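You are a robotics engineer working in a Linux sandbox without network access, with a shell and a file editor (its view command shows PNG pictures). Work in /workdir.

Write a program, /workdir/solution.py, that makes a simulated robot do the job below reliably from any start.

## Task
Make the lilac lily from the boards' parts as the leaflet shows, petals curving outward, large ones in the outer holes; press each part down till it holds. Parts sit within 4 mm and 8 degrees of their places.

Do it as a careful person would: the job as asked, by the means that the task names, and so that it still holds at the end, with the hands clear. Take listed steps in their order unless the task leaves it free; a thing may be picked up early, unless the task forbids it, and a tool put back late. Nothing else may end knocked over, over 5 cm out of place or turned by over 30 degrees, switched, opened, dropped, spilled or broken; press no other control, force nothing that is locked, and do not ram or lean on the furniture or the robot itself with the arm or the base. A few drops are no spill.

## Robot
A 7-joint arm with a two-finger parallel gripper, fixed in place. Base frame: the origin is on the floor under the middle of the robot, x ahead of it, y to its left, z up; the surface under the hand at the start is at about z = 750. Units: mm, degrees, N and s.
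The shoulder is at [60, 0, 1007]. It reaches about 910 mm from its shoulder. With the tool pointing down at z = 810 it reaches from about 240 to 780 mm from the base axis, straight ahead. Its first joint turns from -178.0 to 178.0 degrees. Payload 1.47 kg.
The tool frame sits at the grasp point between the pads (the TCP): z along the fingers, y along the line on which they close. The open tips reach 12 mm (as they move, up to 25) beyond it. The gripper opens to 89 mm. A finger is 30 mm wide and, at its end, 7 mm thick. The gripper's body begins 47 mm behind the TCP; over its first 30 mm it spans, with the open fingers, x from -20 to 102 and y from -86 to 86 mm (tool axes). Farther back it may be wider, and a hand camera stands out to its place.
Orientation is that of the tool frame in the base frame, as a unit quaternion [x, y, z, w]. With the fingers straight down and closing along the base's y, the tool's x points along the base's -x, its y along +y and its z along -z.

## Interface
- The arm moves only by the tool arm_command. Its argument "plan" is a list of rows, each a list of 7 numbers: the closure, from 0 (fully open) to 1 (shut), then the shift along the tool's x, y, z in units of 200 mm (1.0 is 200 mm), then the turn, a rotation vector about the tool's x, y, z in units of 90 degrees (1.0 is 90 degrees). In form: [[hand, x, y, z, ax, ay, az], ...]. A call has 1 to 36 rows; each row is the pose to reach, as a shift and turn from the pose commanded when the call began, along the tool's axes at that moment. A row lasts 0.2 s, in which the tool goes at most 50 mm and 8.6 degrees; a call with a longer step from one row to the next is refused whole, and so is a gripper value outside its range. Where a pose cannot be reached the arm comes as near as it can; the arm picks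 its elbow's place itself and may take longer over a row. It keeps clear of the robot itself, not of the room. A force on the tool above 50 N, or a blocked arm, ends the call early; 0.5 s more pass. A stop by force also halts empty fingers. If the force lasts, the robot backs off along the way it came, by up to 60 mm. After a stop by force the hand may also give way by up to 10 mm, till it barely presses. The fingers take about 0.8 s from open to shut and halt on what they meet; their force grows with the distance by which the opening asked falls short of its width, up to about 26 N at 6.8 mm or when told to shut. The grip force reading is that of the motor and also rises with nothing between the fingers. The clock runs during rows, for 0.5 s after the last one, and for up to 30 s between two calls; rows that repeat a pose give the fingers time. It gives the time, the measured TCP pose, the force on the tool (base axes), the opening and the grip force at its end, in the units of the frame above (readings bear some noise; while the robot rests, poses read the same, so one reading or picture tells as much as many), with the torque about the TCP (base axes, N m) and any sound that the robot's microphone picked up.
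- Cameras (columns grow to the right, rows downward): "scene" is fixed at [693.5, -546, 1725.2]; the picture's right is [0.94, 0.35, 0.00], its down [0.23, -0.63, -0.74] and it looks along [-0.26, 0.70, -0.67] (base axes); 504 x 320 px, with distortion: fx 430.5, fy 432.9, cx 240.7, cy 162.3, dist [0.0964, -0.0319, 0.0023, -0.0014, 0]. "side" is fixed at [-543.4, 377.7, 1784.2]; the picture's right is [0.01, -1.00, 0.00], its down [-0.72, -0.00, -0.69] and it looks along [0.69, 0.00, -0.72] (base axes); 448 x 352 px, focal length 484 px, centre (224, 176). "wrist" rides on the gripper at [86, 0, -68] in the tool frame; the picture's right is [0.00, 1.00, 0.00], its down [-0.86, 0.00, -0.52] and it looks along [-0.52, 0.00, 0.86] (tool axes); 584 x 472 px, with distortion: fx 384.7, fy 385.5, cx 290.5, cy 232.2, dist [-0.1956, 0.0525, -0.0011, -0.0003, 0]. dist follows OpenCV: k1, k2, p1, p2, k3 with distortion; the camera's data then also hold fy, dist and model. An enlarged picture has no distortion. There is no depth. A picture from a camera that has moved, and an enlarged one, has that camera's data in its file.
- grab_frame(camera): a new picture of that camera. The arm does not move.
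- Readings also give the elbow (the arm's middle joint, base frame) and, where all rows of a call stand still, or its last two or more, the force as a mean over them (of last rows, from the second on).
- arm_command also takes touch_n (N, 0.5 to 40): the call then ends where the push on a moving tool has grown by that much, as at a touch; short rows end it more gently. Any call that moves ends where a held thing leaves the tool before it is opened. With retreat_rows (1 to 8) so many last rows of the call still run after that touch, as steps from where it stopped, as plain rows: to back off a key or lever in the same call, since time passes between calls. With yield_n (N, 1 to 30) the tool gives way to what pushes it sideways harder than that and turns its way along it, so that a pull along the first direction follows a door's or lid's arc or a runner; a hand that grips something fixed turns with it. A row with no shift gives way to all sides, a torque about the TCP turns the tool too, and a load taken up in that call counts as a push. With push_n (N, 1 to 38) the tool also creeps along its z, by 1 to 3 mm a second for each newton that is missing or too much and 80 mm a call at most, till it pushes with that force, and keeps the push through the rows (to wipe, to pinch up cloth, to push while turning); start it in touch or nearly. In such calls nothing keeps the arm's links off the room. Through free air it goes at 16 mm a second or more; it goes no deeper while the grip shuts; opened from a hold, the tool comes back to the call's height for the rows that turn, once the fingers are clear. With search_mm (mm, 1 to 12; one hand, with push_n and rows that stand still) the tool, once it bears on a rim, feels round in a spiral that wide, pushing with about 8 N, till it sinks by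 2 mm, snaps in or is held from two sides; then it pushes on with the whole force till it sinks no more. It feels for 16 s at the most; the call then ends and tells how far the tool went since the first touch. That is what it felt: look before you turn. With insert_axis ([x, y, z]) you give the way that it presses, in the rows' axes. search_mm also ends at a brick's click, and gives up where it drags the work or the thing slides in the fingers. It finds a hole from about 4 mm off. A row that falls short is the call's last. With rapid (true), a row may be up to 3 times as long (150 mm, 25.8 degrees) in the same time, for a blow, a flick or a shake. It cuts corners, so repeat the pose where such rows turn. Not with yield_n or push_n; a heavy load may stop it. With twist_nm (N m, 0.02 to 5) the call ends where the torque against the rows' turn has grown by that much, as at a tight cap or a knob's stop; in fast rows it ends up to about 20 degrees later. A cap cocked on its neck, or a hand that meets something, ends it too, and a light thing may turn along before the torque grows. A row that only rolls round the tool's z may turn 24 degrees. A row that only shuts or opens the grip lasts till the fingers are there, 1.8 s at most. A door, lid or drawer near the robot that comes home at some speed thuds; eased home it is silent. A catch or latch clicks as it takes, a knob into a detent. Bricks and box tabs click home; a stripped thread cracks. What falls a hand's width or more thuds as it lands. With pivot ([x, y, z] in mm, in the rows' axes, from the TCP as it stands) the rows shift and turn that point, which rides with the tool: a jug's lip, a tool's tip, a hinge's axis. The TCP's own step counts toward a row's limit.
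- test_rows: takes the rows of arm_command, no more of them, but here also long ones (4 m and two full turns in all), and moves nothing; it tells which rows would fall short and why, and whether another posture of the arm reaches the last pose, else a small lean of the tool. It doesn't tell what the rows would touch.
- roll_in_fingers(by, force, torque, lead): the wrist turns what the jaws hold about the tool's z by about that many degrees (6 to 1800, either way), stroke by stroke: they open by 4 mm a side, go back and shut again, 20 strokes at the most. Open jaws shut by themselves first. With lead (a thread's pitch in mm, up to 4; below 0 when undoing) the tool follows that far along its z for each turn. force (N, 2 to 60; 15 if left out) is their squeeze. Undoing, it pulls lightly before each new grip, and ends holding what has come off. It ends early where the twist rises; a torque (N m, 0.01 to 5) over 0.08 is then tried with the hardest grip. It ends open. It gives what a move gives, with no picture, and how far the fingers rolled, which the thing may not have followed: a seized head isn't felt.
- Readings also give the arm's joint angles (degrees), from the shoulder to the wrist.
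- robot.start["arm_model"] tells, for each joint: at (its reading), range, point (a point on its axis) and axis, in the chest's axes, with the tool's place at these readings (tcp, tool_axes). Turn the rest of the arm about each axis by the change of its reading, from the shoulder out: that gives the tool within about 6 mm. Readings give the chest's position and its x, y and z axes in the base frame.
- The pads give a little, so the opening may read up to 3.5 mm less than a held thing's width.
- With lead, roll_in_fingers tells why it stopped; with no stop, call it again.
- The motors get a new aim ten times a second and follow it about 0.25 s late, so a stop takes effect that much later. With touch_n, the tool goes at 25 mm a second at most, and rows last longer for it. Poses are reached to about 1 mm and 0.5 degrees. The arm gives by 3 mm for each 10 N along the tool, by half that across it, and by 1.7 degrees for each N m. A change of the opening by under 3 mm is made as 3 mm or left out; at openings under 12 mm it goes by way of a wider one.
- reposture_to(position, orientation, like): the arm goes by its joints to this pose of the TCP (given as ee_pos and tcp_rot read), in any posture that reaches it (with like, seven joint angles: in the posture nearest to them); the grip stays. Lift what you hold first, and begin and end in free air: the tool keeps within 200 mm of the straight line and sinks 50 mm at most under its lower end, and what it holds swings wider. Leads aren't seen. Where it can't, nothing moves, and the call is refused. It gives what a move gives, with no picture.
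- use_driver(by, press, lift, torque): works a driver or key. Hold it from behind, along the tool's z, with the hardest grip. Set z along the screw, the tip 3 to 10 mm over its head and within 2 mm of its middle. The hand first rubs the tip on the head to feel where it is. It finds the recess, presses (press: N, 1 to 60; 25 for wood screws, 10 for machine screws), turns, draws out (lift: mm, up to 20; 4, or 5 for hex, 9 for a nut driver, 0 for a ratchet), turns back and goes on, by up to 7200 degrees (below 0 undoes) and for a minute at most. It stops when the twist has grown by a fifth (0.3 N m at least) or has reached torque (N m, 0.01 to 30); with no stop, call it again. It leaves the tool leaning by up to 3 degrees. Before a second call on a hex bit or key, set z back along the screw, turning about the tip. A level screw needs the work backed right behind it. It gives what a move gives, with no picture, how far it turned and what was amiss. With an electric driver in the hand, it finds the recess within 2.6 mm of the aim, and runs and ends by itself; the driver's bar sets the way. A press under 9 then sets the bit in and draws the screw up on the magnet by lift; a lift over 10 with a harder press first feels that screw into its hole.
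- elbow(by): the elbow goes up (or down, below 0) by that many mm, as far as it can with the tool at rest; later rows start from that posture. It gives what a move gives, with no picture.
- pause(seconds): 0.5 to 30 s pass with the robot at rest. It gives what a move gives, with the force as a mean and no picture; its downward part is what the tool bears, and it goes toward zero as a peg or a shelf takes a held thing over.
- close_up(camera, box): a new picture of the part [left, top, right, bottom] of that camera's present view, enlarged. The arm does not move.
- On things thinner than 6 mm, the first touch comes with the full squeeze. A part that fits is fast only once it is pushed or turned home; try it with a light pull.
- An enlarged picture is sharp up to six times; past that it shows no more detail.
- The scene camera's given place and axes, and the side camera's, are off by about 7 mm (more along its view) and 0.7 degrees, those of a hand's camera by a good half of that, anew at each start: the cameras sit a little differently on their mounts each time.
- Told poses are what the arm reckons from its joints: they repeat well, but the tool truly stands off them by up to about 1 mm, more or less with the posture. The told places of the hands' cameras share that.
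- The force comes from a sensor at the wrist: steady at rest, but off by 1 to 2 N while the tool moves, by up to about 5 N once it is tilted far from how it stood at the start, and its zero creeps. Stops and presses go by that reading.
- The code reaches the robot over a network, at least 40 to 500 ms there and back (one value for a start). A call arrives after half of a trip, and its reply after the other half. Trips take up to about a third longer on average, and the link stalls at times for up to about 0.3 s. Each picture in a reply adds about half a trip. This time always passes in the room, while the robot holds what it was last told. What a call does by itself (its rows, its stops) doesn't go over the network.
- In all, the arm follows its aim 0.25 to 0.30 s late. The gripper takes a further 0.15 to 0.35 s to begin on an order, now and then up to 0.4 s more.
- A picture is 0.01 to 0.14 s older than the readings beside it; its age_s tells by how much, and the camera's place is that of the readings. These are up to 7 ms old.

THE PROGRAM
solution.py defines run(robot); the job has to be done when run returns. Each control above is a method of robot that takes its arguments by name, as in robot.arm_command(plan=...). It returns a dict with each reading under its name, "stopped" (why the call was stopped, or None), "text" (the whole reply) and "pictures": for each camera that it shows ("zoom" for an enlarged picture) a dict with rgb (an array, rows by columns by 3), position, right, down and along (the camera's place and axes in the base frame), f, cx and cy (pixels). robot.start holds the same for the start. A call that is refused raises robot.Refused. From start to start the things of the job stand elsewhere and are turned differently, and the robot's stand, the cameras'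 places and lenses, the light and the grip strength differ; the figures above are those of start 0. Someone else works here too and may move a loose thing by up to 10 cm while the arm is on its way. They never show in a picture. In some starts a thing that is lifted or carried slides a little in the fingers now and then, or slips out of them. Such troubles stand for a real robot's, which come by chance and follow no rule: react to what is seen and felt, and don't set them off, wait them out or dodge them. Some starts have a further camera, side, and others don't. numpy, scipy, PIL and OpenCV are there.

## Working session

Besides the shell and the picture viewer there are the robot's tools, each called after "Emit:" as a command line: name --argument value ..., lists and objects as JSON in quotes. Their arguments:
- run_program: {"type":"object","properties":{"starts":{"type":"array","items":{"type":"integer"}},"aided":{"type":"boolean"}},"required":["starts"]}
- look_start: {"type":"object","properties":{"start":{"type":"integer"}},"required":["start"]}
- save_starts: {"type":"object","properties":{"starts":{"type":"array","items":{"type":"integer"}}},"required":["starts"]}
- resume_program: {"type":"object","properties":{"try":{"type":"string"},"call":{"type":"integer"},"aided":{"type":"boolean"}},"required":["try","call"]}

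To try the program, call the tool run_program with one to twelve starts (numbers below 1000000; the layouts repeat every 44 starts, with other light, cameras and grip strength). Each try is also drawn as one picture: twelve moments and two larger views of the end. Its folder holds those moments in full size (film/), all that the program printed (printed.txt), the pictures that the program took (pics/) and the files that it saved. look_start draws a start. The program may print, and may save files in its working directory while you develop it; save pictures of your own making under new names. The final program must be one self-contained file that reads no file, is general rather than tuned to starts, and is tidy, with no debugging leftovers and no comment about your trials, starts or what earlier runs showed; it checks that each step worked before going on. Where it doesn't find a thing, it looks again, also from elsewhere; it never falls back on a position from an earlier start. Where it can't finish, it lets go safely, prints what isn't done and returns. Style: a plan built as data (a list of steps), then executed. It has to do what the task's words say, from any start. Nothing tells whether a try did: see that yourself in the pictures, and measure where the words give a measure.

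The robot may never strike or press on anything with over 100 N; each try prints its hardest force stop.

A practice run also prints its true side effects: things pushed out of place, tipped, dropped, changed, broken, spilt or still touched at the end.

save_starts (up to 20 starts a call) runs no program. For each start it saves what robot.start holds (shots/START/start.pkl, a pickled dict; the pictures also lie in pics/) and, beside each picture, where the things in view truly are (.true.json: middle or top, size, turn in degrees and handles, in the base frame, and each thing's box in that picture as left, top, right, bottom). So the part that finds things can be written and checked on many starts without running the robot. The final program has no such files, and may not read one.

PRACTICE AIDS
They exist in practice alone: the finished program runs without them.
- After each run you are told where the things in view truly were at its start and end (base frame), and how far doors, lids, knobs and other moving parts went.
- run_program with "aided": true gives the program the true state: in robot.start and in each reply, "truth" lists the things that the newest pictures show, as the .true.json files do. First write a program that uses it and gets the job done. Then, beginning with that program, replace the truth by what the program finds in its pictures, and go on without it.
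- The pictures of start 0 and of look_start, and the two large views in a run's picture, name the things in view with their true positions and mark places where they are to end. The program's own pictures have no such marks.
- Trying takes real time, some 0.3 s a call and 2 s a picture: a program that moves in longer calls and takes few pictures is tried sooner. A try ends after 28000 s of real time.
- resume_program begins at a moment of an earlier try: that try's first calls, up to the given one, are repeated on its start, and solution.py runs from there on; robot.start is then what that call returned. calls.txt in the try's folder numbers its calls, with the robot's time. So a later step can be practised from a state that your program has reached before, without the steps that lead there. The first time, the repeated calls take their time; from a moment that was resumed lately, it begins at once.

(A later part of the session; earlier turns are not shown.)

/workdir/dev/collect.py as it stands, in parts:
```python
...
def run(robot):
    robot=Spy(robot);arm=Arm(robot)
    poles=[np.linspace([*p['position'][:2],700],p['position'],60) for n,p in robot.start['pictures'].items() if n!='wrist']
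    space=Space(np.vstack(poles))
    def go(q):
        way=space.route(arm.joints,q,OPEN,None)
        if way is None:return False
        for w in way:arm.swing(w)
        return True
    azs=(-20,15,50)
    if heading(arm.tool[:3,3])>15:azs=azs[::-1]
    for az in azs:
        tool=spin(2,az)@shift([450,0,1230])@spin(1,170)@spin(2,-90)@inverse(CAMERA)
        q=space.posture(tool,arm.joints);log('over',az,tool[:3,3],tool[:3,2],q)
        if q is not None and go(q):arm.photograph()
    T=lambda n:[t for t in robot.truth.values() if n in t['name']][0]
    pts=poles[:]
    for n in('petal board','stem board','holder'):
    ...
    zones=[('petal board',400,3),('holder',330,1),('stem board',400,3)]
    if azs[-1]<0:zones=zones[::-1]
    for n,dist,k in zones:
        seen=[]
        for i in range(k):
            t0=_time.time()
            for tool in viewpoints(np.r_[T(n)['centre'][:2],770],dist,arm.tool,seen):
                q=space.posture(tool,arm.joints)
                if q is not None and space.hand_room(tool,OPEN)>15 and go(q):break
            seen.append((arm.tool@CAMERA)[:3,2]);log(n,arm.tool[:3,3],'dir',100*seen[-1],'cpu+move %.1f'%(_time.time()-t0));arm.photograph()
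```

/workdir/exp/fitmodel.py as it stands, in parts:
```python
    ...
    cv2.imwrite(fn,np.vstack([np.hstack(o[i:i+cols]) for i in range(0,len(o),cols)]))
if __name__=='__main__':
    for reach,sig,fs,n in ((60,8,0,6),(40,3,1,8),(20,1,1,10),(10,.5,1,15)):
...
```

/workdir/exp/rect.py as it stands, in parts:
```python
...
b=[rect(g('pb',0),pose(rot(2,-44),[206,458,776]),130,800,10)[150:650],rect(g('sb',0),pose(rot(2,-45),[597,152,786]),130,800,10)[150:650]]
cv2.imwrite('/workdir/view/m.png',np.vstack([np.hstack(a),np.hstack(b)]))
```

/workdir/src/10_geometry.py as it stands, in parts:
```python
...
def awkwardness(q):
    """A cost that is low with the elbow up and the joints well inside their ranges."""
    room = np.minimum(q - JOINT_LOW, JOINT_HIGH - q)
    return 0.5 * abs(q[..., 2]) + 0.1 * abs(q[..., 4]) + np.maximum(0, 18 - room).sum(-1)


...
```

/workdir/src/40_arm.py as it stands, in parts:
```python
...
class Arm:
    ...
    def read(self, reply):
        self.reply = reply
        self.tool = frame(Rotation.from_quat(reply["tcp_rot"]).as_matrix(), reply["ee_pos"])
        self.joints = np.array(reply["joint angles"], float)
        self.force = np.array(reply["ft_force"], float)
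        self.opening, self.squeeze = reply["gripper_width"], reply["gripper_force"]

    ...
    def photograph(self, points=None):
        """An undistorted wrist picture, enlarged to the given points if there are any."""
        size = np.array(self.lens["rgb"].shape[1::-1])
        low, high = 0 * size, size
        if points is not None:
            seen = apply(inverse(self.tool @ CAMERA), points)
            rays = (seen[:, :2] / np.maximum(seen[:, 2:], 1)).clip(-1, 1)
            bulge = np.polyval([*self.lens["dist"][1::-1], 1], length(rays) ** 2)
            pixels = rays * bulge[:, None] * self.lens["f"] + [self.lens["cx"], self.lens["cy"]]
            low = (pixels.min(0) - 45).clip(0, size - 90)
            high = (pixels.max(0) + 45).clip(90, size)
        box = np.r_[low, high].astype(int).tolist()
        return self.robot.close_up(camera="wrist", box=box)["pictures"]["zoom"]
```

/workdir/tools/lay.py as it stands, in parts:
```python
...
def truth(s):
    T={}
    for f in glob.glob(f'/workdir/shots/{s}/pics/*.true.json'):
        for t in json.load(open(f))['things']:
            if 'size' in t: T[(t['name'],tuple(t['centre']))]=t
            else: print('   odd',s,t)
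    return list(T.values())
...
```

Emit:
run_program --starts '[0,4,13,19]' --aided true

```text
start 0: the program ran to its end; ended at 30 s after 20 calls; force stops 0; side effects: none; picture: runs/016_start0/film.png
truly, at the start (base frame, mm): iron stem holder middle [392.0, 353.0, 775.0], turned 10.0 degrees; green leaf pair middle [661.0, 179.0, 770.0], turned -79.0 degrees; large lily petal middle [148.0, 611.0, 763.0], turned -64.0 degrees; large lily petal middle [79.0, 557.0, 759.0], turned 66.0 degrees; large lily petal middle [300.0, 513.0, 758.0], turned -118.0 degrees; small lily petal middle [158.0, 395.0, 753.0], turned -142.0 degrees; small lily petal middle [200.0, 594.0, 761.0], turned -110.0 degrees; small lily petal middle [109.0, 461.0, 755.0], turned 50.0 degrees; taped lily stem middle [545.0, 290.0, 828.0], turned -52.0 degrees; green lily calyx middle [444.0, 171.0, 769.0], turned 51.0 degrees; white lily stamen bunch middle [584.0, 122.0, 811.0], turned -52.0 degrees; petal board middle [187.0, 521.0, 763.0], turned -42.0 degrees; stem board middle [572.0, 201.0, 768.0], turned -52.0 degrees; lily leaflet middle [526.0, 679.0, 926.0], turned -44.0 degrees
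truly, at the end (base frame, mm): iron stem holder middle [392.0, 353.0, 775.0], turned 10.0 degrees; green leaf pair middle [661.0, 179.0, 770.0], turned -79.0 degrees; large lily petal middle [148.0, 611.0, 763.0], turned -64.0 degrees; large lily petal middle [79.0, 557.0, 759.0], turned 66.0 degrees; large lily petal middle [300.0, 513.0, 758.0], turned -118.0 degrees; small lily petal middle [158.0, 395.0, 753.0], turned -142.0 degrees; small lily petal middle [200.0, 594.0, 761.0], turned -110.0 degrees; small lily petal middle [109.0, 461.0, 755.0], turned 50.0 degrees; taped lily stem middle [545.0, 290.0, 828.0], turned -52.0 degrees; green lily calyx middle [444.0, 171.0, 769.0], turned 51.0 degrees; white lily stamen bunch middle [584.0, 122.0, 811.0], turned -52.0 degrees; petal board middle [187.0, 521.0, 763.0], turned -42.0 degrees
truly, parts that move: glue gun trigger turns from 0 (shut) to 22 (open) degrees: -0 at the start, -0 to -0 on the way, -0 at the end

start 4: the program crashed; ended at 9 s after 6 calls; force stops 0; side effects: none; picture: runs/016_start4/film.png
truly, at the start (base frame, mm): iron stem holder middle [631.0, 309.0, 775.0], turned 133.0 degrees; green leaf pair middle [882.0, 77.0, 762.0], turned 106.0 degrees; large lily petal middle [344.0, 566.0, 777.0], turned -51.0 degrees; large lily petal middle [395.0, 431.0, 796.0], turned -43.0 degrees; large lily petal middle [452.0, 346.0, 760.0], turned 1.0 degrees; small lily petal middle [205.0, 418.0, 757.0], turned -54.0 degrees; small lily petal middle [300.0, 310.0, 768.0], turned 50.0 degrees; small lily petal middle [287.0, 467.0, 758.0], turned -129.0 degrees; taped lily stem middle [686.0, 139.0, 828.0], turned -45.0 degrees; green lily calyx middle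 [725.0, 52.0, 777.0], turned 92.0 degrees; white lily stamen bunch middle [744.0, -24.0, 811.0], turned -45.0 degrees; stem board middle [723.0, 54.0, 768.0], turned -45.0 degrees
truly, at the end (base frame, mm): iron stem holder middle [631.0, 309.0, 775.0], turned 133.0 degrees; green leaf pair middle [882.0, 77.0, 762.0], turned 106.0 degrees; large lily petal middle [344.0, 566.0, 777.0], turned -51.0 degrees; large lily petal middle [395.0, 431.0, 796.0], turned -43.0 degrees; large lily petal middle [452.0, 346.0, 760.0], turned 1.0 degrees; small lily petal middle [205.0, 418.0, 757.0], turned -54.0 degrees; small lily petal middle [300.0, 310.0, 768.0], turned 50.0 degrees; small lily petal middle [287.0, 467.0, 758.0], turned -129.0 degrees; taped lily stem middle [686.0, 139.0, 828.0], turned -45.0 degrees; green lily calyx middle [725.0, 52.0, 777.0], turned 92.0 degrees; white lily stamen bunch middle [744.0, -24.0, 811.0], turned -45.0 degrees; petal board middle [362.0, 396.0, 763.0], turned -43.0 degrees
Traceback (most recent call last):
  File "solution.py", line 504, in run
    t=T('leaflet');pts.append(apply(shift([*t['centre'][:2],750])@spin(2,t['yaw'])@shift([0,-121,0])@spin(0,-30),Shape().box([-150,0,0],[150,10,420],15).skin))
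  File "solution.py", line 500, in <lambda>
    T=lambda n:[t for t in robot.truth.values() if n in t['name']][0]
               ~~~~~~~~~~~~~~~~~~~~~~~~~~~~~~~~~~~~~~~~~~~~~~~~~~~^^^
IndexError: list index out of range

start 13: the program crashed; ended at 8 s after 6 calls; force stops 0; side effects: none; picture: runs/016_start13/film.png
truly, at the start (base frame, mm): iron stem holder middle [533.0, 323.0, 775.0], turned -33.0 degrees; green leaf pair middle [696.0, 111.0, 770.0], turned 78.0 degrees; large lily petal middle [211.0, 475.0, 774.0], turned 123.0 degrees; large lily petal middle [281.0, 467.0, 796.0], turned -46.0 degrees; large lily petal middle [340.0, 433.0, 765.0], turned -116.0 degrees; small lily petal middle [134.0, 447.0, 763.0], turned -103.0 degrees; small lily petal middle [382.0, 351.0, 753.0], turned -39.0 degrees; small lily petal middle [268.0, 328.0, 757.0], turned -127.0 degrees; taped lily stem middle [612.0, 134.0, 828.0], turned -40.0 degrees; green lily calyx middle [512.0, 118.0, 773.0], turned -132.0 degrees; white lily stamen bunch middle [683.0, -24.0, 811.0], turned -40.0 degrees; stem board middle [656.0, 52.0, 768.0], turned -40.0 degrees
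truly, at the end (base frame, mm): iron stem holder middle [533.0, 323.0, 775.0], turned -33.0 degrees; green leaf pair middle [696.0, 111.0, 770.0], turned 78.0 degrees; large lily petal middle [211.0, 475.0, 774.0], turned 123.0 degrees; large lily petal middle [281.0, 467.0, 796.0], turned -46.0 degrees; large lily petal middle [340.0, 433.0, 765.0], turned -116.0 degrees; small lily petal middle [134.0, 447.0, 763.0], turned -103.0 degrees; small lily petal middle [382.0, 351.0, 753.0], turned -39.0 degrees; small lily petal middle [268.0, 328.0, 757.0], turned -127.0 degrees; taped lily stem middle [612.0, 134.0, 828.0], turned -40.0 degrees; green lily calyx middle [512.0, 118.0, 773.0], turned -132.0 degrees; white lily stamen bunch middle [683.0, -24.0, 811.0], turned -40.0 degrees; petal board middle [246.0, 434.0, 763.0], turned -46.0 degrees
Traceback (most recent call last):
  File "solution.py", line 504, in run
    t=T('leaflet');pts.append(apply(shift([*t['centre'][:2],750])@spin(2,t['yaw'])@shift([0,-121,0])@spin(0,-30),Shape().box([-150,0,0],[150,10,420],15).skin))
  File "solution.py", line 500, in <lambda>
    T=lambda n:[t for t in robot.truth.values() if n in t['name']][0]
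               ~~~~~~~~~~~~~~~~~~~~~~~~~~~~~~~~~~~~~~~~~~~~~~~~~~~^^^
IndexError: list index out of range

start 19: the program ran to its end; ended at 33 s after 22 calls; force stops 0; side effects: none; picture: runs/016_start19/film.png
truly, at the start (base frame, mm): iron stem holder middle [392.0, -174.0, 775.0], turned 23.0 degrees; green leaf pair middle [460.0, -493.0, 770.0], turned 21.0 degrees; large lily petal middle [422.0, 202.0, 760.0], turned -90.0 degrees; large lily petal middle [383.0, 90.0, 796.0], turned -90.0 degrees; large lily petal middle [383.0, 15.0, 796.0], turned -90.0 degrees; small lily petal middle [262.0, 165.0, 761.0], turned 170.0 degrees; small lily petal middle [316.0, 226.0, 757.0], turned -152.0 degrees; small lily petal middle [247.0, 70.0, 753.0], turned 6.0 degrees; taped lily stem middle [449.0, -340.0, 828.0], turned -99.0 degrees; green lily calyx middle [281.0, -400.0, 769.0], turned -28.0 degrees; white lily stamen bunch middle [352.0, -483.0, 811.0], turned -99.0 degrees; stem board middle [403.0, -420.0, 768.0], turned -99.0 degrees; lily leaflet middle [631.0, -64.0, 926.0], turned -91.0 degrees; lilac pipe cleaner middle [762.0, -264.0, 778.0]; lilac pipe cleaner middle [762.0, -261.0, 768.0]; lilac pipe cleaner middle [766.0, -259.0, 774.0]
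truly, at the end (base frame, mm): iron stem holder middle [392.0, -174.0, 775.0], turned 23.0 degrees; green leaf pair middle [460.0, -493.0, 770.0], turned 21.0 degrees; large lily petal middle [422.0, 202.0, 760.0], turned -90.0 degrees; large lily petal middle [383.0, 90.0, 796.0], turned -90.0 degrees; large lily petal middle [383.0, 15.0, 796.0], turned -90.0 degrees; small lily petal middle [262.0, 165.0, 761.0], turned 170.0 degrees; small lily petal middle [316.0, 226.0, 757.0], turned -152.0 degrees; small lily petal middle [247.0, 70.0, 753.0], turned 6.0 degrees; taped lily stem middle [449.0, -340.0, 828.0], turned -99.0 degrees; green lily calyx middle [281.0, -400.0, 769.0], turned -28.0 degrees; white lily stamen bunch middle [352.0, -483.0, 811.0], turned -99.0 degrees; stem board middle [403.0, -420.0, 768.0], turned -99.0 degrees; tan rubber band middle [601.0, -551.0, 751.0]; green stem wire middle [638.0, -581.0, 751.0], turned -90.0 degrees; white stamen bunch middle [649.0, -527.0, 757.0], turned -90.0 degrees; glue gun middle [657.0, -684.0, 778.0], turned -106.0 degrees
truly, parts that move: glue gun switch turns from -12 (shut) to 12 (open) degrees: 12 at the start, 12 to 12 on the way, 12 at the end
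```

```bash
cd /workdir && cut -c1-150 runs/016_start19/log.txt; cat > tools/rp.py <<'E'
import pickle,sys,cv2,numpy as np,glob
def path(run):return sorted(glob.glob(f'/workdir/runs/{run}'))[-1] if '_' in run else sorted(glob.glob(f'/workdir/runs/*_start{run}'))[-1]
def replies(run):
    f=open(path(run)+'/replies.pkl','rb');o=[]
    while True:
        try:r=pickle.load(f)
        except Exception:return o
        if not isinstance(r[2],str):o.append(r)
def sheet(ims,out='/workdir/view/m.png',cols=4,sc=.6):
    o=[]
    for t,im in ims:
        c=np.zeros((472,584,3),np.uint8);im=im[:472,:584,::-1];c[:im.shape[0],:im.shape[1]]=im
        c=cv2.resize(c,None,fx=sc,fy=sc,interpolation=cv2.INTER_AREA);cv2.putText(c,str(t),(3,12),0,0.4,(0,255,255),1);o.append(c)
    while len(o)%cols:o.append(np.zeros_like(o[0]))
    cv2.imwrite(out,np.vstack([np.hstack(o[i:i+cols]) for i in range(0,len(o),cols)]))
if __name__=='__main__':
    # rp.py cols scale run:calls ...   calls = a-b or a,b,c
    ims=[]
    for a in sys.argv[3:]:
        run,c=a.split(':');R=replies(run)
        ix=[i for p in c.split(',') for i in range(int(p.split('-')[0]),int(p.split('-')[-1])+1)]
        ims+=[(f'{run} {i}',R[i][2]['pictures']['zoom']['rgb']) for i in ix if i<len(R) and R[i][0]=='close_up']
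    sheet(ims,cols=int(sys.argv[1]),sc=float(sys.argv[2]))
E
python tools/rp.py 4 .6 19:0-30 4:0-9 13:0-9
```

```text
   0    0.0 over -20 [ 403.6 -146.9 1121.9] [ 0.6 -0.2 -0.8] [-23.7 -51.3  -0.5 149.6   3.6  40.7  -6. ]
   1    3.8   . swing [-23.1 -51.3  -1.  149.5   2.7  41.   -5.5] dq 149 dt 3.8 off 1 
   2    3.8 over 15 [ 414.9  111.2 1121.9] [ 0.6  0.2 -0.8] [ 17.2 -51.7   0.9 149.8  -2.   40.8   4. ]
   3    5.4   . swing [ 17.3 -51.6   1.  149.6  -2.4  41.1   4.4] dq 40 dt 1.6 off 0 
   4    5.4 over 50 [ 276.1  329.  1121.9] [ 0.4  0.5 -0.8] [ 58.8 -46.3   0.1 147.1  -9.2  38.8  14. ]
   5    7.3   . swing [ 57.6 -46.4   1.2 147.1  -7.9  38.8  12.9] dq 42 dt 1.9 off 1 
   7    9.0   . swing [ 27.3 -16.6   2.8 121.4   0.5  75.9 -30.1] dq 43 dt 1.7 off 0 
   7    9.0 petal board [ 397.2  196.7 1042.2] dir [-26.7 -45.7 -84.8] cpu+move 1.6
   9   11.6   . swing [ -4.6 -27.    0.9 130.    1.1  77.8  55.9] dq 86 dt 2.6 off 0 
   9   11.6 petal board [ 397.1  -17.9 1043. ] dir [-26.8  45.9 -84.7] cpu+move 2.5
  11   14.1   . swing [ 23.2 -29.3  -4.8 131.2  87.3   1.3  50.9] dq 85 dt 2.5 off 3 
  12   16.5   . swing [ 54.2 -32.  -12.7 132.9 172.6 -77.8  44.8] dq 85 dt 2.4 off 2 
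  12   16.5 petal board [ 210.2   89.9 1042.6] dir [ 53.2   0.2 -84.7] cpu+move 5.2
  14   19.1   . swing [  7.8 -33.5  -5.4 139.4  86.6  -3.9  95. ] dq 86 dt 2.6 off 1 
  15   22.3   . swing [-36.8 -35.3   1.1 145.8   1.2  68.9 143.6] dq 86 dt 3.2 off 1 
  15   22.3 holder [ 305.2 -173.2  983.2] dir [ 52.8   0.1 -84.9] cpu+move 6.5
  17   24.0   . swing [-23.1  -1.9 -39.3 106.2  -0.2  75.  117.8] dq 43 dt 1.7 off 2 
  17   24.0 stem board [ 278.1 -419.8 1042.6] dir [ 53.4   0.2 -84.6] cpu+move 2.1
  19   29.9   . swing [-24.9   6.3 -13.   97.2   0.4  76.5 -97.8] dq 216 dt 5.9 off 1 
  19   29.9 stem board [ 465.2 -312.  1042.6] dir [-26.8 -45.9 -84.7] cpu+move 5.5
  21   33.3   . swing [-56.8  41.6  -2.4  44.7   1.9  94.5  31.6] dq 130 dt 3.4 off 2 
  21   33.3 stem board [ 402.7 -544.5 1042.8] dir [ -0.1  52.9 -84.9] cpu+move 2.9
```

View /workdir/view/m.png

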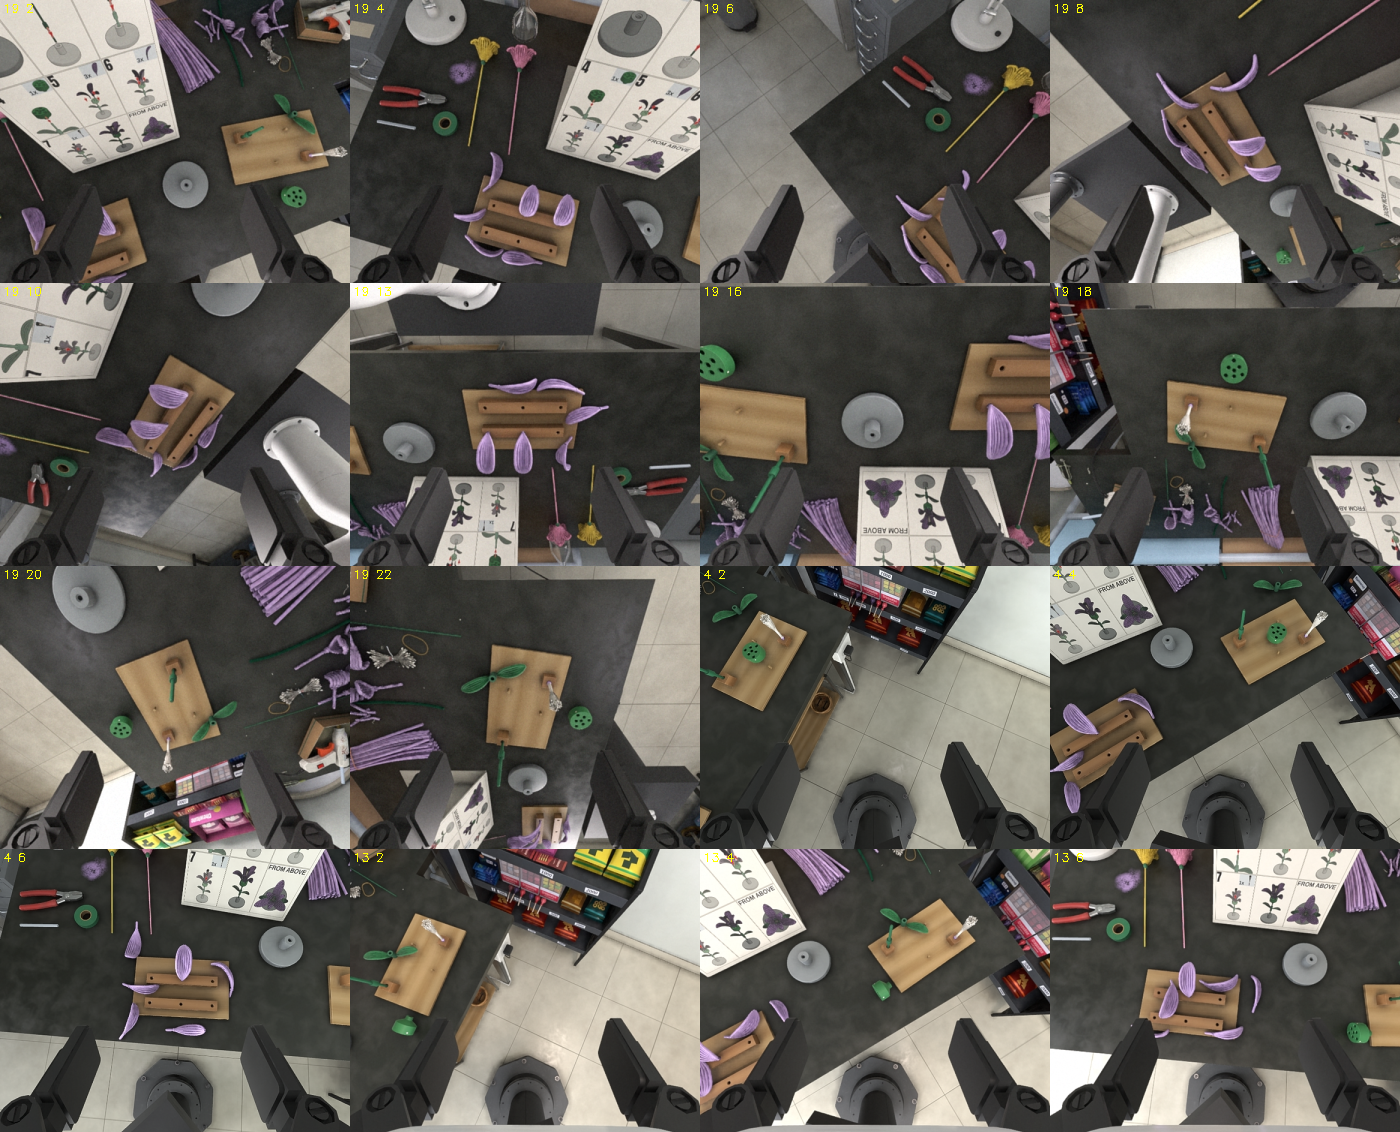

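```bash
cd /workdir && python - <<'E'
s=open('dev/collect.py').read()
s=s.replace("    t=T('leaflet');pts","    for t in [t for t in robot.truth.values() if 'leaflet' in t['name']]:pts")
s=s.replace("if q is not None and space.hand_room","if q is not None and awkwardness(q)<30 and space.hand_room")
s=s.replace("azs=(-20,15,50)","azs=(-22,12,46)")
open('dev/collect.py','w').write(s)
E
cat src/10_geometry.py src/20_shapes.py src/40_arm.py dev/spy.py dev/collect.py > solution.py
```

```text
(no output)
```

Emit:
run_program --starts '[4,6,9,10,13,18,23,24,1,7,17,28]' --aided true

```text
start 4: the program ran to its end; ended at 35 s after 20 calls; force stops 0; side effects: none; picture: runs/017_start4/film.png
truly, at the start (base frame, mm): iron stem holder middle [631.0, 309.0, 775.0], turned 133.0 degrees; green leaf pair middle [882.0, 77.0, 762.0], turned 106.0 degrees; large lily petal middle [344.0, 566.0, 777.0], turned -51.0 degrees; large lily petal middle [395.0, 431.0, 796.0], turned -43.0 degrees; large lily petal middle [452.0, 346.0, 760.0], turned 1.0 degrees; small lily petal middle [205.0, 418.0, 757.0], turned -54.0 degrees; small lily petal middle [300.0, 310.0, 768.0], turned 50.0 degrees; small lily petal middle [287.0, 467.0, 758.0], turned -129.0 degrees; taped lily stem middle [686.0, 139.0, 828.0], turned -45.0 degrees; green lily calyx middle [725.0, 52.0, 777.0], turned 92.0 degrees; white lily stamen bunch middle [744.0, -24.0, 811.0], turned -45.0 degrees; stem board middle [723.0, 54.0, 768.0], turned -45.0 degrees
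truly, at the end (base frame, mm): iron stem holder middle [631.0, 309.0, 775.0], turned 133.0 degrees; green leaf pair middle [882.0, 77.0, 762.0], turned 106.0 degrees; large lily petal middle [344.0, 566.0, 777.0], turned -51.0 degrees; large lily petal middle [395.0, 431.0, 796.0], turned -43.0 degrees; large lily petal middle [452.0, 346.0, 760.0], turned 1.0 degrees; small lily petal middle [205.0, 418.0, 757.0], turned -54.0 degrees; small lily petal middle [300.0, 310.0, 768.0], turned 50.0 degrees; small lily petal middle [287.0, 467.0, 758.0], turned -129.0 degrees; taped lily stem middle [686.0, 139.0, 828.0], turned -45.0 degrees; green lily calyx middle [725.0, 52.0, 777.0], turned 92.0 degrees; white lily stamen bunch middle [744.0, -24.0, 811.0], turned -45.0 degrees; stem board middle [723.0, 54.0, 768.0], turned -45.0 degrees; tan rubber band middle [991.0, 142.0, 751.0]; white stamen bunch middle [1008.0, 193.0, 757.0], turned -45.0 degrees; green stem wire middle [1039.0, 147.0, 751.0], turned -45.0 degrees
truly, parts that move: glue gun switch turns from -12 (shut) to 12 (open) degrees: 12 at the start, 12 to 12 on the way, 12 at the end

start 6: the program ran to its end; ended at 36 s after 20 calls; force stops 0; side effects: none; picture: runs/017_start6/film.png
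truly, at the start (base frame, mm): iron stem holder middle [546.0, 281.0, 775.0], turned 89.0 degrees; green leaf pair middle [631.0, 55.0, 770.0], turned -121.0 degrees; large lily petal middle [172.0, 468.0, 759.0], turned 38.0 degrees; large lily petal middle [298.0, 202.0, 777.0], turned -14.0 degrees; large lily petal middle [361.0, 365.0, 755.0], turned -159.0 degrees; small lily petal middle [160.0, 290.0, 753.0], turned 57.0 degrees; small lily petal middle [324.0, 300.0, 757.0], turned 173.0 degrees; small lily petal middle [95.0, 412.0, 755.0], turned -23.0 degrees; taped lily stem middle [563.0, 110.0, 828.0], turned -41.0 degrees; green lily calyx middle [667.0, -129.0, 769.0], turned -81.0 degrees; white lily stamen bunch middle [633.0, -48.0, 811.0], turned -41.0 degrees; petal board middle [223.0, 368.0, 763.0], turned -46.0 degrees; green floral tape roll middle [187.0, 675.0, 756.0], turned -45.0 degrees; spare glue stick middle [74.0, 739.0, 753.0], turned -41.0 degrees; pliers middle [141.0, 775.0, 758.0], turned -35.0 degrees
truly, at the end (base frame, mm): iron stem holder middle [546.0, 281.0, 775.0], turned 89.0 degrees; green leaf pair middle [631.0, 55.0, 770.0], turned -121.0 degrees; large lily petal middle [172.0, 468.0, 759.0], turned 38.0 degrees; large lily petal middle [298.0, 202.0, 777.0], turned -14.0 degrees; large lily petal middle [361.0, 365.0, 755.0], turned -159.0 degrees; small lily petal middle [160.0, 290.0, 753.0], turned 57.0 degrees; small lily petal middle [324.0, 300.0, 757.0], turned 173.0 degrees; small lily petal middle [95.0, 412.0, 755.0], turned -23.0 degrees; taped lily stem middle [563.0, 110.0, 828.0], turned -41.0 degrees; green lily calyx middle [667.0, -129.0, 769.0], turned -81.0 degrees; white lily stamen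 bunch middle [633.0, -48.0, 811.0], turned -41.0 degrees; petal board middle [223.0, 368.0, 763.0], turned -46.0 degrees; lily leaflet middle [611.0, 530.0, 926.0], turned -47.0 degrees; green floral tape roll middle [187.0, 675.0, 756.0], turned -45.0 degrees; pink pipe cleaner flower middle [373.0, 628.0, 769.0], turned -39.0 degrees; yellow pipe cleaner flower middle [299.0, 696.0, 769.0], turned -41.0 degrees

start 9: the program crashed; ended at 7 s after 6 calls; force stops 0; side effects: none; picture: runs/017_start9/film.png
truly, at the start (base frame, mm): iron stem holder middle [466.0, -249.0, 775.0], turned -10.0 degrees; green leaf pair middle [525.0, -527.0, 770.0], turned -130.0 degrees; large lily petal middle [440.0, 84.0, 796.0], turned -85.0 degrees; large lily petal middle [446.0, 9.0, 796.0], turned -85.0 degrees; large lily petal middle [409.0, -56.0, 765.0], turned 14.0 degrees; small lily petal middle [388.0, 199.0, 753.0], turned 51.0 degrees; small lily petal middle [295.0, 44.0, 768.0], turned -166.0 degrees; small lily petal middle [289.0, 2.0, 753.0], turned -158.0 degrees; taped lily stem middle [506.0, -414.0, 828.0], turned -93.0 degrees; green lily calyx middle [399.0, -512.0, 777.0], turned 69.0 degrees; white lily stamen bunch middle [424.0, -566.0, 811.0], turned -93.0 degrees; petal board middle [398.0, 6.0, 763.0], turned -85.0 degrees; lily leaflet middle [701.0, -112.0, 926.0], turned -89.0 degrees
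truly, at the end (base frame, mm): iron stem holder middle [466.0, -249.0, 775.0], turned -10.0 degrees; green leaf pair middle [525.0, -527.0, 770.0], turned -130.0 degrees; large lily petal middle [440.0, 84.0, 796.0], turned -85.0 degrees; large lily petal middle [446.0, 9.0, 796.0], turned -85.0 degrees; large lily petal middle [409.0, -56.0, 765.0], turned 14.0 degrees; small lily petal middle [388.0, 199.0, 753.0], turned 51.0 degrees; small lily petal middle [295.0, 44.0, 768.0], turned -166.0 degrees; small lily petal middle [289.0, 2.0, 753.0], turned -158.0 degrees; taped lily stem middle [506.0, -414.0, 828.0], turned -93.0 degrees; green lily calyx middle [399.0, -512.0, 777.0], turned 69.0 degrees; white lily stamen bunch middle [424.0, -566.0, 811.0], turned -93.0 degrees; spare glue stick middle [525.0, 420.0, 753.0], turned -86.0 degrees; green floral tape roll middle [560.0, 295.0, 756.0], turned -90.0 degrees
Traceback (most recent call last):
  File "solution.py", line 503, in run
    t=T(n);pts.append(apply(shift([*t['centre'][:2],750])@spin(2,t['yaw']),Shape().box([-150,-120,0],[150,120,150],15).skin))
  File "solution.py", line 500, in <lambda>
    T=lambda n:[t for t in robot.truth.values() if n in t['name']][0]
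               ~~~~~~~~~~~~~~~~~~~~~~~~~~~~~~~~~~~~~~~~~~~~~~~~~~~^^^
IndexError: list index out of range

start 10: the program ran to its end; ended at 36 s after 20 calls; force stops 0; side effects: none; picture: runs/017_start10/film.png
truly, at the start (base frame, mm): iron stem holder middle [528.0, -27.0, 775.0], turned -157.0 degrees; green leaf pair middle [386.0, -431.0, 762.0], turned -168.0 degrees; large lily petal middle [486.0, 374.0, 757.0], turned 139.0 degrees; large lily petal middle [348.0, 269.0, 770.0], turned 10.0 degrees; large lily petal middle [414.0, 212.0, 765.0], turned -43.0 degrees; small lily petal middle [326.0, 391.0, 758.0], turned -85.0 degrees; small lily petal middle [282.0, 195.0, 755.0], turned -1.0 degrees; small lily petal middle [333.0, 72.0, 753.0], turned -96.0 degrees; taped lily stem middle [468.0, -158.0, 828.0], turned -87.0 degrees; green lily calyx middle [367.0, -114.0, 769.0], turned 172.0 degrees; white lily stamen bunch middle [402.0, -318.0, 811.0], turned -87.0 degrees; stem board middle [439.0, -246.0, 768.0], turned -87.0 degrees; lily leaflet middle [773.0, 98.0, 926.0], turned -88.0 degrees; lilac pipe cleaner middle [812.0, -114.0, 778.0]; tan rubber band middle [651.0, -401.0, 751.0]; lilac pipe cleaner middle [812.0, -111.0, 768.0]
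truly, at the end (base frame, mm): iron stem holder middle [528.0, -27.0, 775.0], turned -157.0 degrees; green leaf pair middle [386.0, -431.0, 762.0], turned -168.0 degrees; large lily petal middle [486.0, 374.0, 757.0], turned 139.0 degrees; large lily petal middle [348.0, 269.0, 770.0], turned 10.0 degrees; large lily petal middle [414.0, 212.0, 765.0], turned -43.0 degrees; small lily petal middle [326.0, 391.0, 758.0], turned -85.0 degrees; small lily petal middle [282.0, 195.0, 755.0], turned -1.0 degrees; small lily petal middle [333.0, 72.0, 753.0], turned -96.0 degrees; taped lily stem middle [468.0, -158.0, 828.0], turned -87.0 degrees; green lily calyx middle [367.0, -114.0, 769.0], turned 172.0 degrees; white lily stamen bunch middle [402.0, -318.0, 811.0], turned -87.0 degrees; stem board middle [439.0, -246.0, 768.0], turned -87.0 degrees; lily leaflet middle [773.0, 98.0, 926.0], turned -88.0 degrees; lilac pipe cleaner middle [812.0, -114.0, 778.0]; lilac pipe cleaner middle [816.0, -109.0, 774.0]; lilac pipe cleaner middle [812.0, -111.0, 768.0]

start 13: the program ran to its end; ended at 35 s after 20 calls; force stops 0; side effects: none; picture: runs/017_start13/film.png
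truly, at the start (base frame, mm): iron stem holder middle [533.0, 323.0, 775.0], turned -33.0 degrees; green leaf pair middle [696.0, 111.0, 770.0], turned 78.0 degrees; large lily petal middle [211.0, 475.0, 774.0], turned 123.0 degrees; large lily petal middle [281.0, 467.0, 796.0], turned -46.0 degrees; large lily petal middle [340.0, 433.0, 765.0], turned -116.0 degrees; small lily petal middle [134.0, 447.0, 763.0], turned -103.0 degrees; small lily petal middle [382.0, 351.0, 753.0], turned -39.0 degrees; small lily petal middle [268.0, 328.0, 757.0], turned -127.0 degrees; taped lily stem middle [612.0, 134.0, 828.0], turned -40.0 degrees; green lily calyx middle [512.0, 118.0, 773.0], turned -132.0 degrees; white lily stamen bunch middle [683.0, -24.0, 811.0], turned -40.0 degrees; stem board middle [656.0, 52.0, 768.0], turned -40.0 degrees
truly, at the end (base frame, mm): iron stem holder middle [533.0, 323.0, 775.0], turned -33.0 degrees; green leaf pair middle [696.0, 111.0, 770.0], turned 78.0 degrees; large lily petal middle [211.0, 475.0, 774.0], turned 123.0 degrees; large lily petal middle [281.0, 467.0, 796.0], turned -46.0 degrees; large lily petal middle [340.0, 433.0, 765.0], turned -116.0 degrees; small lily petal middle [134.0, 447.0, 763.0], turned -103.0 degrees; small lily petal middle [382.0, 351.0, 753.0], turned -39.0 degrees; small lily petal middle [268.0, 328.0, 757.0], turned -127.0 degrees; taped lily stem middle [612.0, 134.0, 828.0], turned -40.0 degrees; green lily calyx middle [512.0, 118.0, 773.0], turned -132.0 degrees; white lily stamen bunch middle [683.0, -24.0, 811.0], turned -40.0 degrees; stem board middle [656.0, 52.0, 768.0], turned -40.0 degrees; tan rubber band middle [921.0, 142.0, 751.0]; red wafer bar middle [946.0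, -321.0, 698.0], turned 135.0 degrees; green stem wire middle [968.0, 147.0, 751.0], turned -45.0 degrees; brown toffee bar middle [1004.0, -263.0, 697.0], turned -43.0 degrees

start 18: the program crashed; ended at 9 s after 6 calls; force stops 0; side effects: none; picture: runs/017_start18/film.png
truly, at the start (base frame, mm): iron stem holder middle [612.0, 268.0, 775.0], turned -9.0 degrees; green leaf pair middle [598.0, 86.0, 762.0], turned -58.0 degrees; large lily petal middle [208.0, 451.0, 760.0], turned -54.0 degrees; large lily petal middle [164.0, 379.0, 757.0], turned -146.0 degrees; large lily petal middle [473.0, 338.0, 757.0], turned 11.0 degrees; small lily petal middle [268.0, 275.0, 755.0], turned 35.0 degrees; small lily petal middle [370.0, 400.0, 761.0], turned -145.0 degrees; small lily petal middle [394.0, 257.0, 769.0], turned 8.0 degrees; taped lily stem middle [682.0, 121.0, 828.0], turned -34.0 degrees; green lily calyx middle [836.0, -5.0, 777.0], turned -60.0 degrees; white lily stamen bunch middle [772.0, -27.0, 811.0], turned -34.0 degrees; petal board middle [312.0, 374.0, 763.0], turned -52.0 degrees; green floral tape roll middle [258.0, 675.0, 756.0], turned -45.0 degrees
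truly, at the end (base frame, mm): iron stem holder middle [612.0, 268.0, 775.0], turned -9.0 degrees; green leaf pair middle [598.0, 86.0, 762.0], turned -58.0 degrees; large lily petal middle [208.0, 451.0, 760.0], turned -54.0 degrees; large lily petal middle [164.0, 379.0, 757.0], turned -146.0 degrees; large lily petal middle [473.0, 338.0, 757.0], turned 11.0 degrees; small lily petal middle [268.0, 275.0, 755.0], turned 35.0 degrees; small lily petal middle [370.0, 400.0, 761.0], turned -145.0 degrees; small lily petal middle [394.0, 257.0, 769.0], turned 8.0 degrees; taped lily stem middle [682.0, 121.0, 828.0], turned -34.0 degrees; green lily calyx middle [836.0, -5.0, 777.0], turned -60.0 degrees; white lily stamen bunch middle [772.0, -27.0, 811.0], turned -34.0 degrees
Traceback (most recent call last):
  File "solution.py", line 503, in run
    t=T(n);pts.append(apply(shift([*t['centre'][:2],750])@spin(2,t['yaw']),Shape().box([-150,-120,0],[150,120,150],15).skin))
  File "solution.py", line 500, in <lambda>
    T=lambda n:[t for t in robot.truth.values() if n in t['name']][0]
               ~~~~~~~~~~~~~~~~~~~~~~~~~~~~~~~~~~~~~~~~~~~~~~~~~~~^^^
IndexError: list index out of range

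start 23: the program ran to its end; ended at 30 s after 20 calls; force stops 0; side effects: none; picture: runs/017_start23/film.png
truly, at the start (base frame, mm): iron stem holder middle [429.0, -143.0, 775.0], turned 35.0 degrees; green leaf pair middle [463.0, -503.0, 760.0], turned -9.0 degrees; large lily petal middle [233.0, 183.0, 757.0], turned 167.0 degrees; large lily petal middle [424.0, 194.0, 763.0], turned -1.0 degrees; large lily petal middle [414.0, 31.0, 760.0], turned 29.0 degrees; small lily petal middle [260.0, 285.0, 753.0], turned -151.0 degrees; small lily petal middle [391.0, 64.0, 778.0], turned -99.0 degrees; small lily petal middle [267.0, 25.0, 759.0], turned -94.0 degrees; taped lily stem middle [422.0, -279.0, 828.0], turned -83.0 degrees; green lily calyx middle [291.0, -334.0, 769.0], turned -81.0 degrees; white lily stamen bunch middle [367.0, -443.0, 811.0], turned -83.0 degrees; petal board middle [365.0, 118.0, 763.0], turned -86.0 degrees; lily leaflet middle [705.0, -2.0, 926.0], turned -88.0 degrees; stem board middle [399.0, -369.0, 768.0], turned -83.0 degrees
truly, at the end (base frame, mm): iron stem holder middle [429.0, -143.0, 775.0], turned 35.0 degrees; green leaf pair middle [463.0, -503.0, 760.0], turned -9.0 degrees; large lily petal middle [233.0, 183.0, 757.0], turned 167.0 degrees; large lily petal middle [424.0, 194.0, 763.0], turned -1.0 degrees; large lily petal middle [414.0, 31.0, 760.0], turned 29.0 degrees; small lily petal middle [260.0, 285.0, 753.0], turned -151.0 degrees; small lily petal middle [391.0, 64.0, 778.0], turned -99.0 degrees; small lily petal middle [267.0, 25.0, 759.0], turned -94.0 degrees; taped lily stem middle [422.0, -279.0, 828.0], turned -83.0 degrees; green lily calyx middle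 [291.0, -334.0, 769.0], turned -81.0 degrees; white lily stamen bunch middle [367.0, -443.0, 811.0], turned -83.0 degrees; stem board middle [399.0, -369.0, 768.0], turned -83.0 degrees; lily leaflet middle [705.0, -2.0, 926.0], turned -88.0 degrees; petal board middle [365.0, 118.0, 763.0], turned -86.0 degrees; lilac pipe cleaner middle [762.0, -214.0, 778.0]; lilac pipe cleaner middle [762.0, -211.0, 768.0]

start 24: the program ran to its end; ended at 40 s after 20 calls; force stops 0; side effects: none; picture: runs/017_start24/film.png
truly, at the start (base frame, mm): iron stem holder middle [511.0, 370.0, 775.0], turned -87.0 degrees; green leaf pair middle [649.0, 221.0, 762.0], turned -34.0 degrees; large lily petal middle [185.0, 545.0, 796.0], turned -44.0 degrees; large lily petal middle [239.0, 493.0, 796.0], turned -44.0 degrees; large lily petal middle [425.0, 484.0, 757.0], turned 118.0 degrees; small lily petal middle [87.0, 501.0, 753.0], turned 147.0 degrees; small lily petal middle [277.0, 412.0, 802.0], turned -27.0 degrees; small lily petal middle [193.0, 335.0, 770.0], turned 82.0 degrees; taped lily stem middle [560.0, 237.0, 828.0], turned -45.0 degrees; green lily calyx middle [757.0, 113.0, 769.0], turned -151.0 degrees; white lily stamen bunch middle [619.0, 74.0, 811.0], turned -45.0 degrees; stem board middle [597.0, 152.0, 768.0], turned -45.0 degrees; petal board middle [206.0, 458.0, 763.0], turned -44.0 degrees; lily leaflet middle [569.0, 638.0, 926.0], turned -44.0 degrees
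truly, at the end (base frame, mm): iron stem holder middle [511.0, 370.0, 775.0], turned -87.0 degrees; green leaf pair middle [649.0, 221.0, 762.0], turned -34.0 degrees; large lily petal middle [185.0, 545.0, 796.0], turned -44.0 degrees; large lily petal middle [239.0, 493.0, 796.0], turned -44.0 degrees; large lily petal middle [425.0, 484.0, 757.0], turned 118.0 degrees; small lily petal middle [87.0, 501.0, 753.0], turned 147.0 degrees; small lily petal middle [277.0, 412.0, 802.0], turned -27.0 degrees; small lily petal middle [193.0, 335.0, 770.0], turned 82.0 degrees; taped lily stem middle [560.0, 237.0, 828.0], turned -45.0 degrees; green lily calyx middle [757.0, 113.0, 769.0], turned -151.0 degrees; white lily stamen bunch middle [619.0, 74.0, 811.0], turned -45.0 degrees; petal board middle [206.0, 458.0, 763.0], turned -44.0 degrees; lily leaflet middle [569.0, 638.0, 926.0], turned -44.0 degrees
truly, parts that move: glue gun trigger turns from 0 (shut) to 22 (open) degrees: -0 at the start, -0 to -0 on the way, -0 at the end

start 1: the program crashed; ended at 9 s after 6 calls; force stops 0; side effects: none; picture: runs/017_start1/film.png
truly, at the start (base frame, mm): iron stem holder middle [588.0, 317.0, 775.0], turned -131.0 degrees; green leaf pair middle [524.0, 173.0, 762.0], turned -123.0 degrees; large lily petal middle [258.0, 564.0, 762.0], turned -160.0 degrees; large lily petal middle [378.0, 464.0, 757.0], turned 71.0 degrees; large lily petal middle [413.0, 434.0, 757.0], turned -141.0 degrees; small lily petal middle [155.0, 477.0, 753.0], turned 149.0 degrees; small lily petal middle [289.0, 281.0, 753.0], turned -112.0 degrees; small lily petal middle [200.0, 352.0, 753.0], turned 48.0 degrees; taped lily stem middle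 [660.0, 177.0, 828.0], turned -53.0 degrees; green lily calyx middle [568.0, 1.0, 769.0], turned -118.0 degrees; white lily stamen bunch middle [695.0, 8.0, 811.0], turned -53.0 degrees; petal board middle [279.0, 407.0, 763.0], turned -45.0 degrees
truly, at the end (base frame, mm): iron stem holder middle [588.0, 317.0, 775.0], turned -131.0 degrees; green leaf pair middle [524.0, 173.0, 762.0], turned -123.0 degrees; large lily petal middle [258.0, 564.0, 762.0], turned -160.0 degrees; large lily petal middle [378.0, 464.0, 757.0], turned 71.0 degrees; large lily petal middle [413.0, 434.0, 757.0], turned -141.0 degrees; small lily petal middle [155.0, 477.0, 753.0], turned 149.0 degrees; small lily petal middle [289.0, 281.0, 753.0], turned -112.0 degrees; small lily petal middle [200.0, 352.0, 753.0], turned 48.0 degrees; taped lily stem middle [660.0, 177.0, 828.0], turned -53.0 degrees; green lily calyx middle [568.0, 1.0, 769.0], turned -118.0 degrees; white lily stamen bunch middle [695.0, 8.0, 811.0], turned -53.0 degrees
Traceback (most recent call last):
  File "solution.py", line 503, in run
    t=T(n);pts.append(apply(shift([*t['centre'][:2],750])@spin(2,t['yaw']),Shape().box([-150,-120,0],[150,120,150],15).skin))
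  File "solution.py", line 500, in <lambda>
    T=lambda n:[t for t in robot.truth.values() if n in t['name']][0]
               ~~~~~~~~~~~~~~~~~~~~~~~~~~~~~~~~~~~~~~~~~~~~~~~~~~~^^^
IndexError: list index out of range

start 7: the program ran to its end; ended at 40 s after 20 calls; force stops 0; side effects: none; picture: runs/017_start7/film.png
truly, at the start (base frame, mm): iron stem holder middle [562.0, 430.0, 775.0], turned 154.0 degrees; green leaf pair middle [631.0, 150.0, 770.0], turned -40.0 degrees; large lily petal middle [142.0, 507.0, 761.0], turned 118.0 degrees; large lily petal middle [323.0, 439.0, 771.0], turned -94.0 degrees; large lily petal middle [211.0, 630.0, 757.0], turned 178.0 degrees; small lily petal middle [397.0, 314.0, 753.0], turned -86.0 degrees; small lily petal middle [226.0, 361.0, 768.0], turned 57.0 degrees; small lily petal middle [189.0, 422.0, 755.0], turned 42.0 degrees; taped lily stem middle [537.0, 227.0, 828.0], turned -40.0 degrees; green lily calyx middle [753.0, 201.0, 769.0], turned 15.0 degrees; white lily stamen bunch middle [610.0, 70.0, 811.0], turned -40.0 degrees; petal board middle [278.0, 464.0, 763.0], turned -46.0 degrees
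truly, at the end (base frame, mm): iron stem holder middle [562.0, 430.0, 775.0], turned 154.0 degrees; green leaf pair middle [631.0, 150.0, 770.0], turned -40.0 degrees; large lily petal middle [142.0, 507.0, 761.0], turned 118.0 degrees; large lily petal middle [323.0, 439.0, 771.0], turned -94.0 degrees; large lily petal middle [211.0, 630.0, 757.0], turned 178.0 degrees; small lily petal middle [397.0, 314.0, 753.0], turned -86.0 degrees; small lily petal middle [226.0, 361.0, 768.0], turned 57.0 degrees; small lily petal middle [189.0, 422.0, 755.0], turned 42.0 degrees; taped lily stem middle [537.0, 227.0, 828.0], turned -40.0 degrees; green lily calyx middle [753.0, 201.0, 769.0], turned 15.0 degrees; white lily stamen bunch middle [610.0, 70.0, 811.0], turned -40.0 degrees; petal board middle [278.0, 464.0, 763.0], turned -46.0 degrees; lily leaflet middle [645.0, 652.0, 926.0], turned -41.0 degrees; stem board middle [582.0, 146.0, 768.0], turned -40.0 degrees

start 17: the program ran to its end; ended at 30 s after 20 calls; force stops 0; side effects: none; picture: runs/017_start17/film.png
truly, at the start (base frame, mm): iron stem holder middle [451.0, -34.0, 775.0], turned -10.0 degrees; green leaf pair middle [472.0, -472.0, 770.0], turned -175.0 degrees; large lily petal middle [433.0, 265.0, 796.0], turned -90.0 degrees; large lily petal middle [446.0, 192.0, 765.0], turned -171.0 degrees; large lily petal middle [327.0, 344.0, 757.0], turned 125.0 degrees; small lily petal middle [458.0, 336.0, 753.0], turned -73.0 degrees; small lily petal middle [465.0, 94.0, 757.0], turned 66.0 degrees; small lily petal middle [320.0, 87.0, 753.0], turned -119.0 degrees; taped lily stem middle [457.0, -266.0, 828.0], turned -92.0 degrees; green lily calyx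 middle [380.0, -237.0, 777.0], turned -90.0 degrees; white lily stamen bunch middle [378.0, -419.0, 811.0], turned -92.0 degrees; petal board middle [385.0, 190.0, 763.0], turned -90.0 degrees; green floral tape roll middle [560.0, 445.0, 756.0], turned -90.0 degrees; spare glue stick middle [525.0, 570.0, 753.0], turned -86.0 degrees; pliers middle [598.0, 548.0, 758.0], turned -80.0 degrees
truly, at the end (base frame, mm): iron stem holder middle [451.0, -34.0, 775.0], turned -10.0 degrees; green leaf pair middle [472.0, -472.0, 770.0], turned -175.0 degrees; large lily petal middle [433.0, 265.0, 796.0], turned -90.0 degrees; large lily petal middle [446.0, 192.0, 765.0], turned -171.0 degrees; large lily petal middle [327.0, 344.0, 757.0], turned 125.0 degrees; small lily petal middle [458.0, 336.0, 753.0], turned -73.0 degrees; small lily petal middle [465.0, 94.0, 757.0], turned 66.0 degrees; small lily petal middle [320.0, 87.0, 753.0], turned -119.0 degrees; taped lily stem middle [457.0, -266.0, 828.0], turned -92.0 degrees; green lily calyx middle [380.0, -237.0, 777.0], turned -90.0 degrees; white lily stamen bunch middle [378.0, -419.0, 811.0], turned -92.0 degrees; petal board middle [385.0, 190.0, 763.0], turned -90.0 degrees
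truly, parts that move: glue gun switch turns from -12 (shut) to 12 (open) degrees: 12 at the start, 12 to 12 on the way, 12 at the end

start 28: the program ran to its end; ended at 33 s after 20 calls; force stops 0; side effects: none; picture: runs/017_start28/film.png
truly, at the start (base frame, mm): iron stem holder middle [452.0, 337.0, 775.0], turned -40.0 degrees; green leaf pair middle [651.0, 123.0, 770.0], turned -105.0 degrees; large lily petal middle [115.0, 546.0, 757.0], turned 133.0 degrees; large lily petal middle [233.0, 454.0, 796.0], turned -41.0 degrees; large lily petal middle [310.0, 196.0, 757.0], turned 45.0 degrees; small lily petal middle [138.0, 340.0, 757.0], turned 14.0 degrees; small lily petal middle [177.0, 404.0, 761.0], turned 54.0 degrees; small lily petal middle [287.0, 334.0, 757.0], turned 4.0 degrees; taped lily stem middle [541.0, 143.0, 828.0], turned -28.0 degrees; green lily calyx middle [546.0, 59.0, 777.0], turned -117.0 degrees; white lily stamen bunch middle [645.0, 4.0, 811.0], turned -28.0 degrees; stem board middle [602.0, 73.0, 768.0], turned -28.0 degrees
truly, at the end (base frame, mm): iron stem holder middle [452.0, 337.0, 775.0], turned -40.0 degrees; green leaf pair middle [651.0, 123.0, 770.0], turned -105.0 degrees; large lily petal middle [115.0, 546.0, 757.0], turned 133.0 degrees; large lily petal middle [233.0, 454.0, 796.0], turned -41.0 degrees; large lily petal middle [310.0, 196.0, 757.0], turned 45.0 degrees; small lily petal middle [138.0, 340.0, 757.0], turned 14.0 degrees; small lily petal middle [177.0, 404.0, 761.0], turned 54.0 degrees; small lily petal middle [287.0, 334.0, 757.0], turned 4.0 degrees; taped lily stem middle [541.0, 143.0, 828.0], turned -28.0 degrees; green lily calyx middle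 [546.0, 59.0, 777.0], turned -117.0 degrees; white lily stamen bunch middle [645.0, 4.0, 811.0], turned -28.0 degrees; stem board middle [602.0, 73.0, 768.0], turned -28.0 degrees; tan rubber band middle [850.0, 142.0, 751.0]; white stamen bunch middle [867.0, 192.0, 757.0], turned -45.0 degrees; small lilac petal middle [853.0, 271.0, 763.0], turned -45.0 degrees; green pipe cleaner middle [854.0, 314.0, 753.0]
truly, parts that move: glue gun trigger turns from 0 (shut) to 22 (open) degrees: -0 at the start, -0 to -0 on the way, -0 at the end
```

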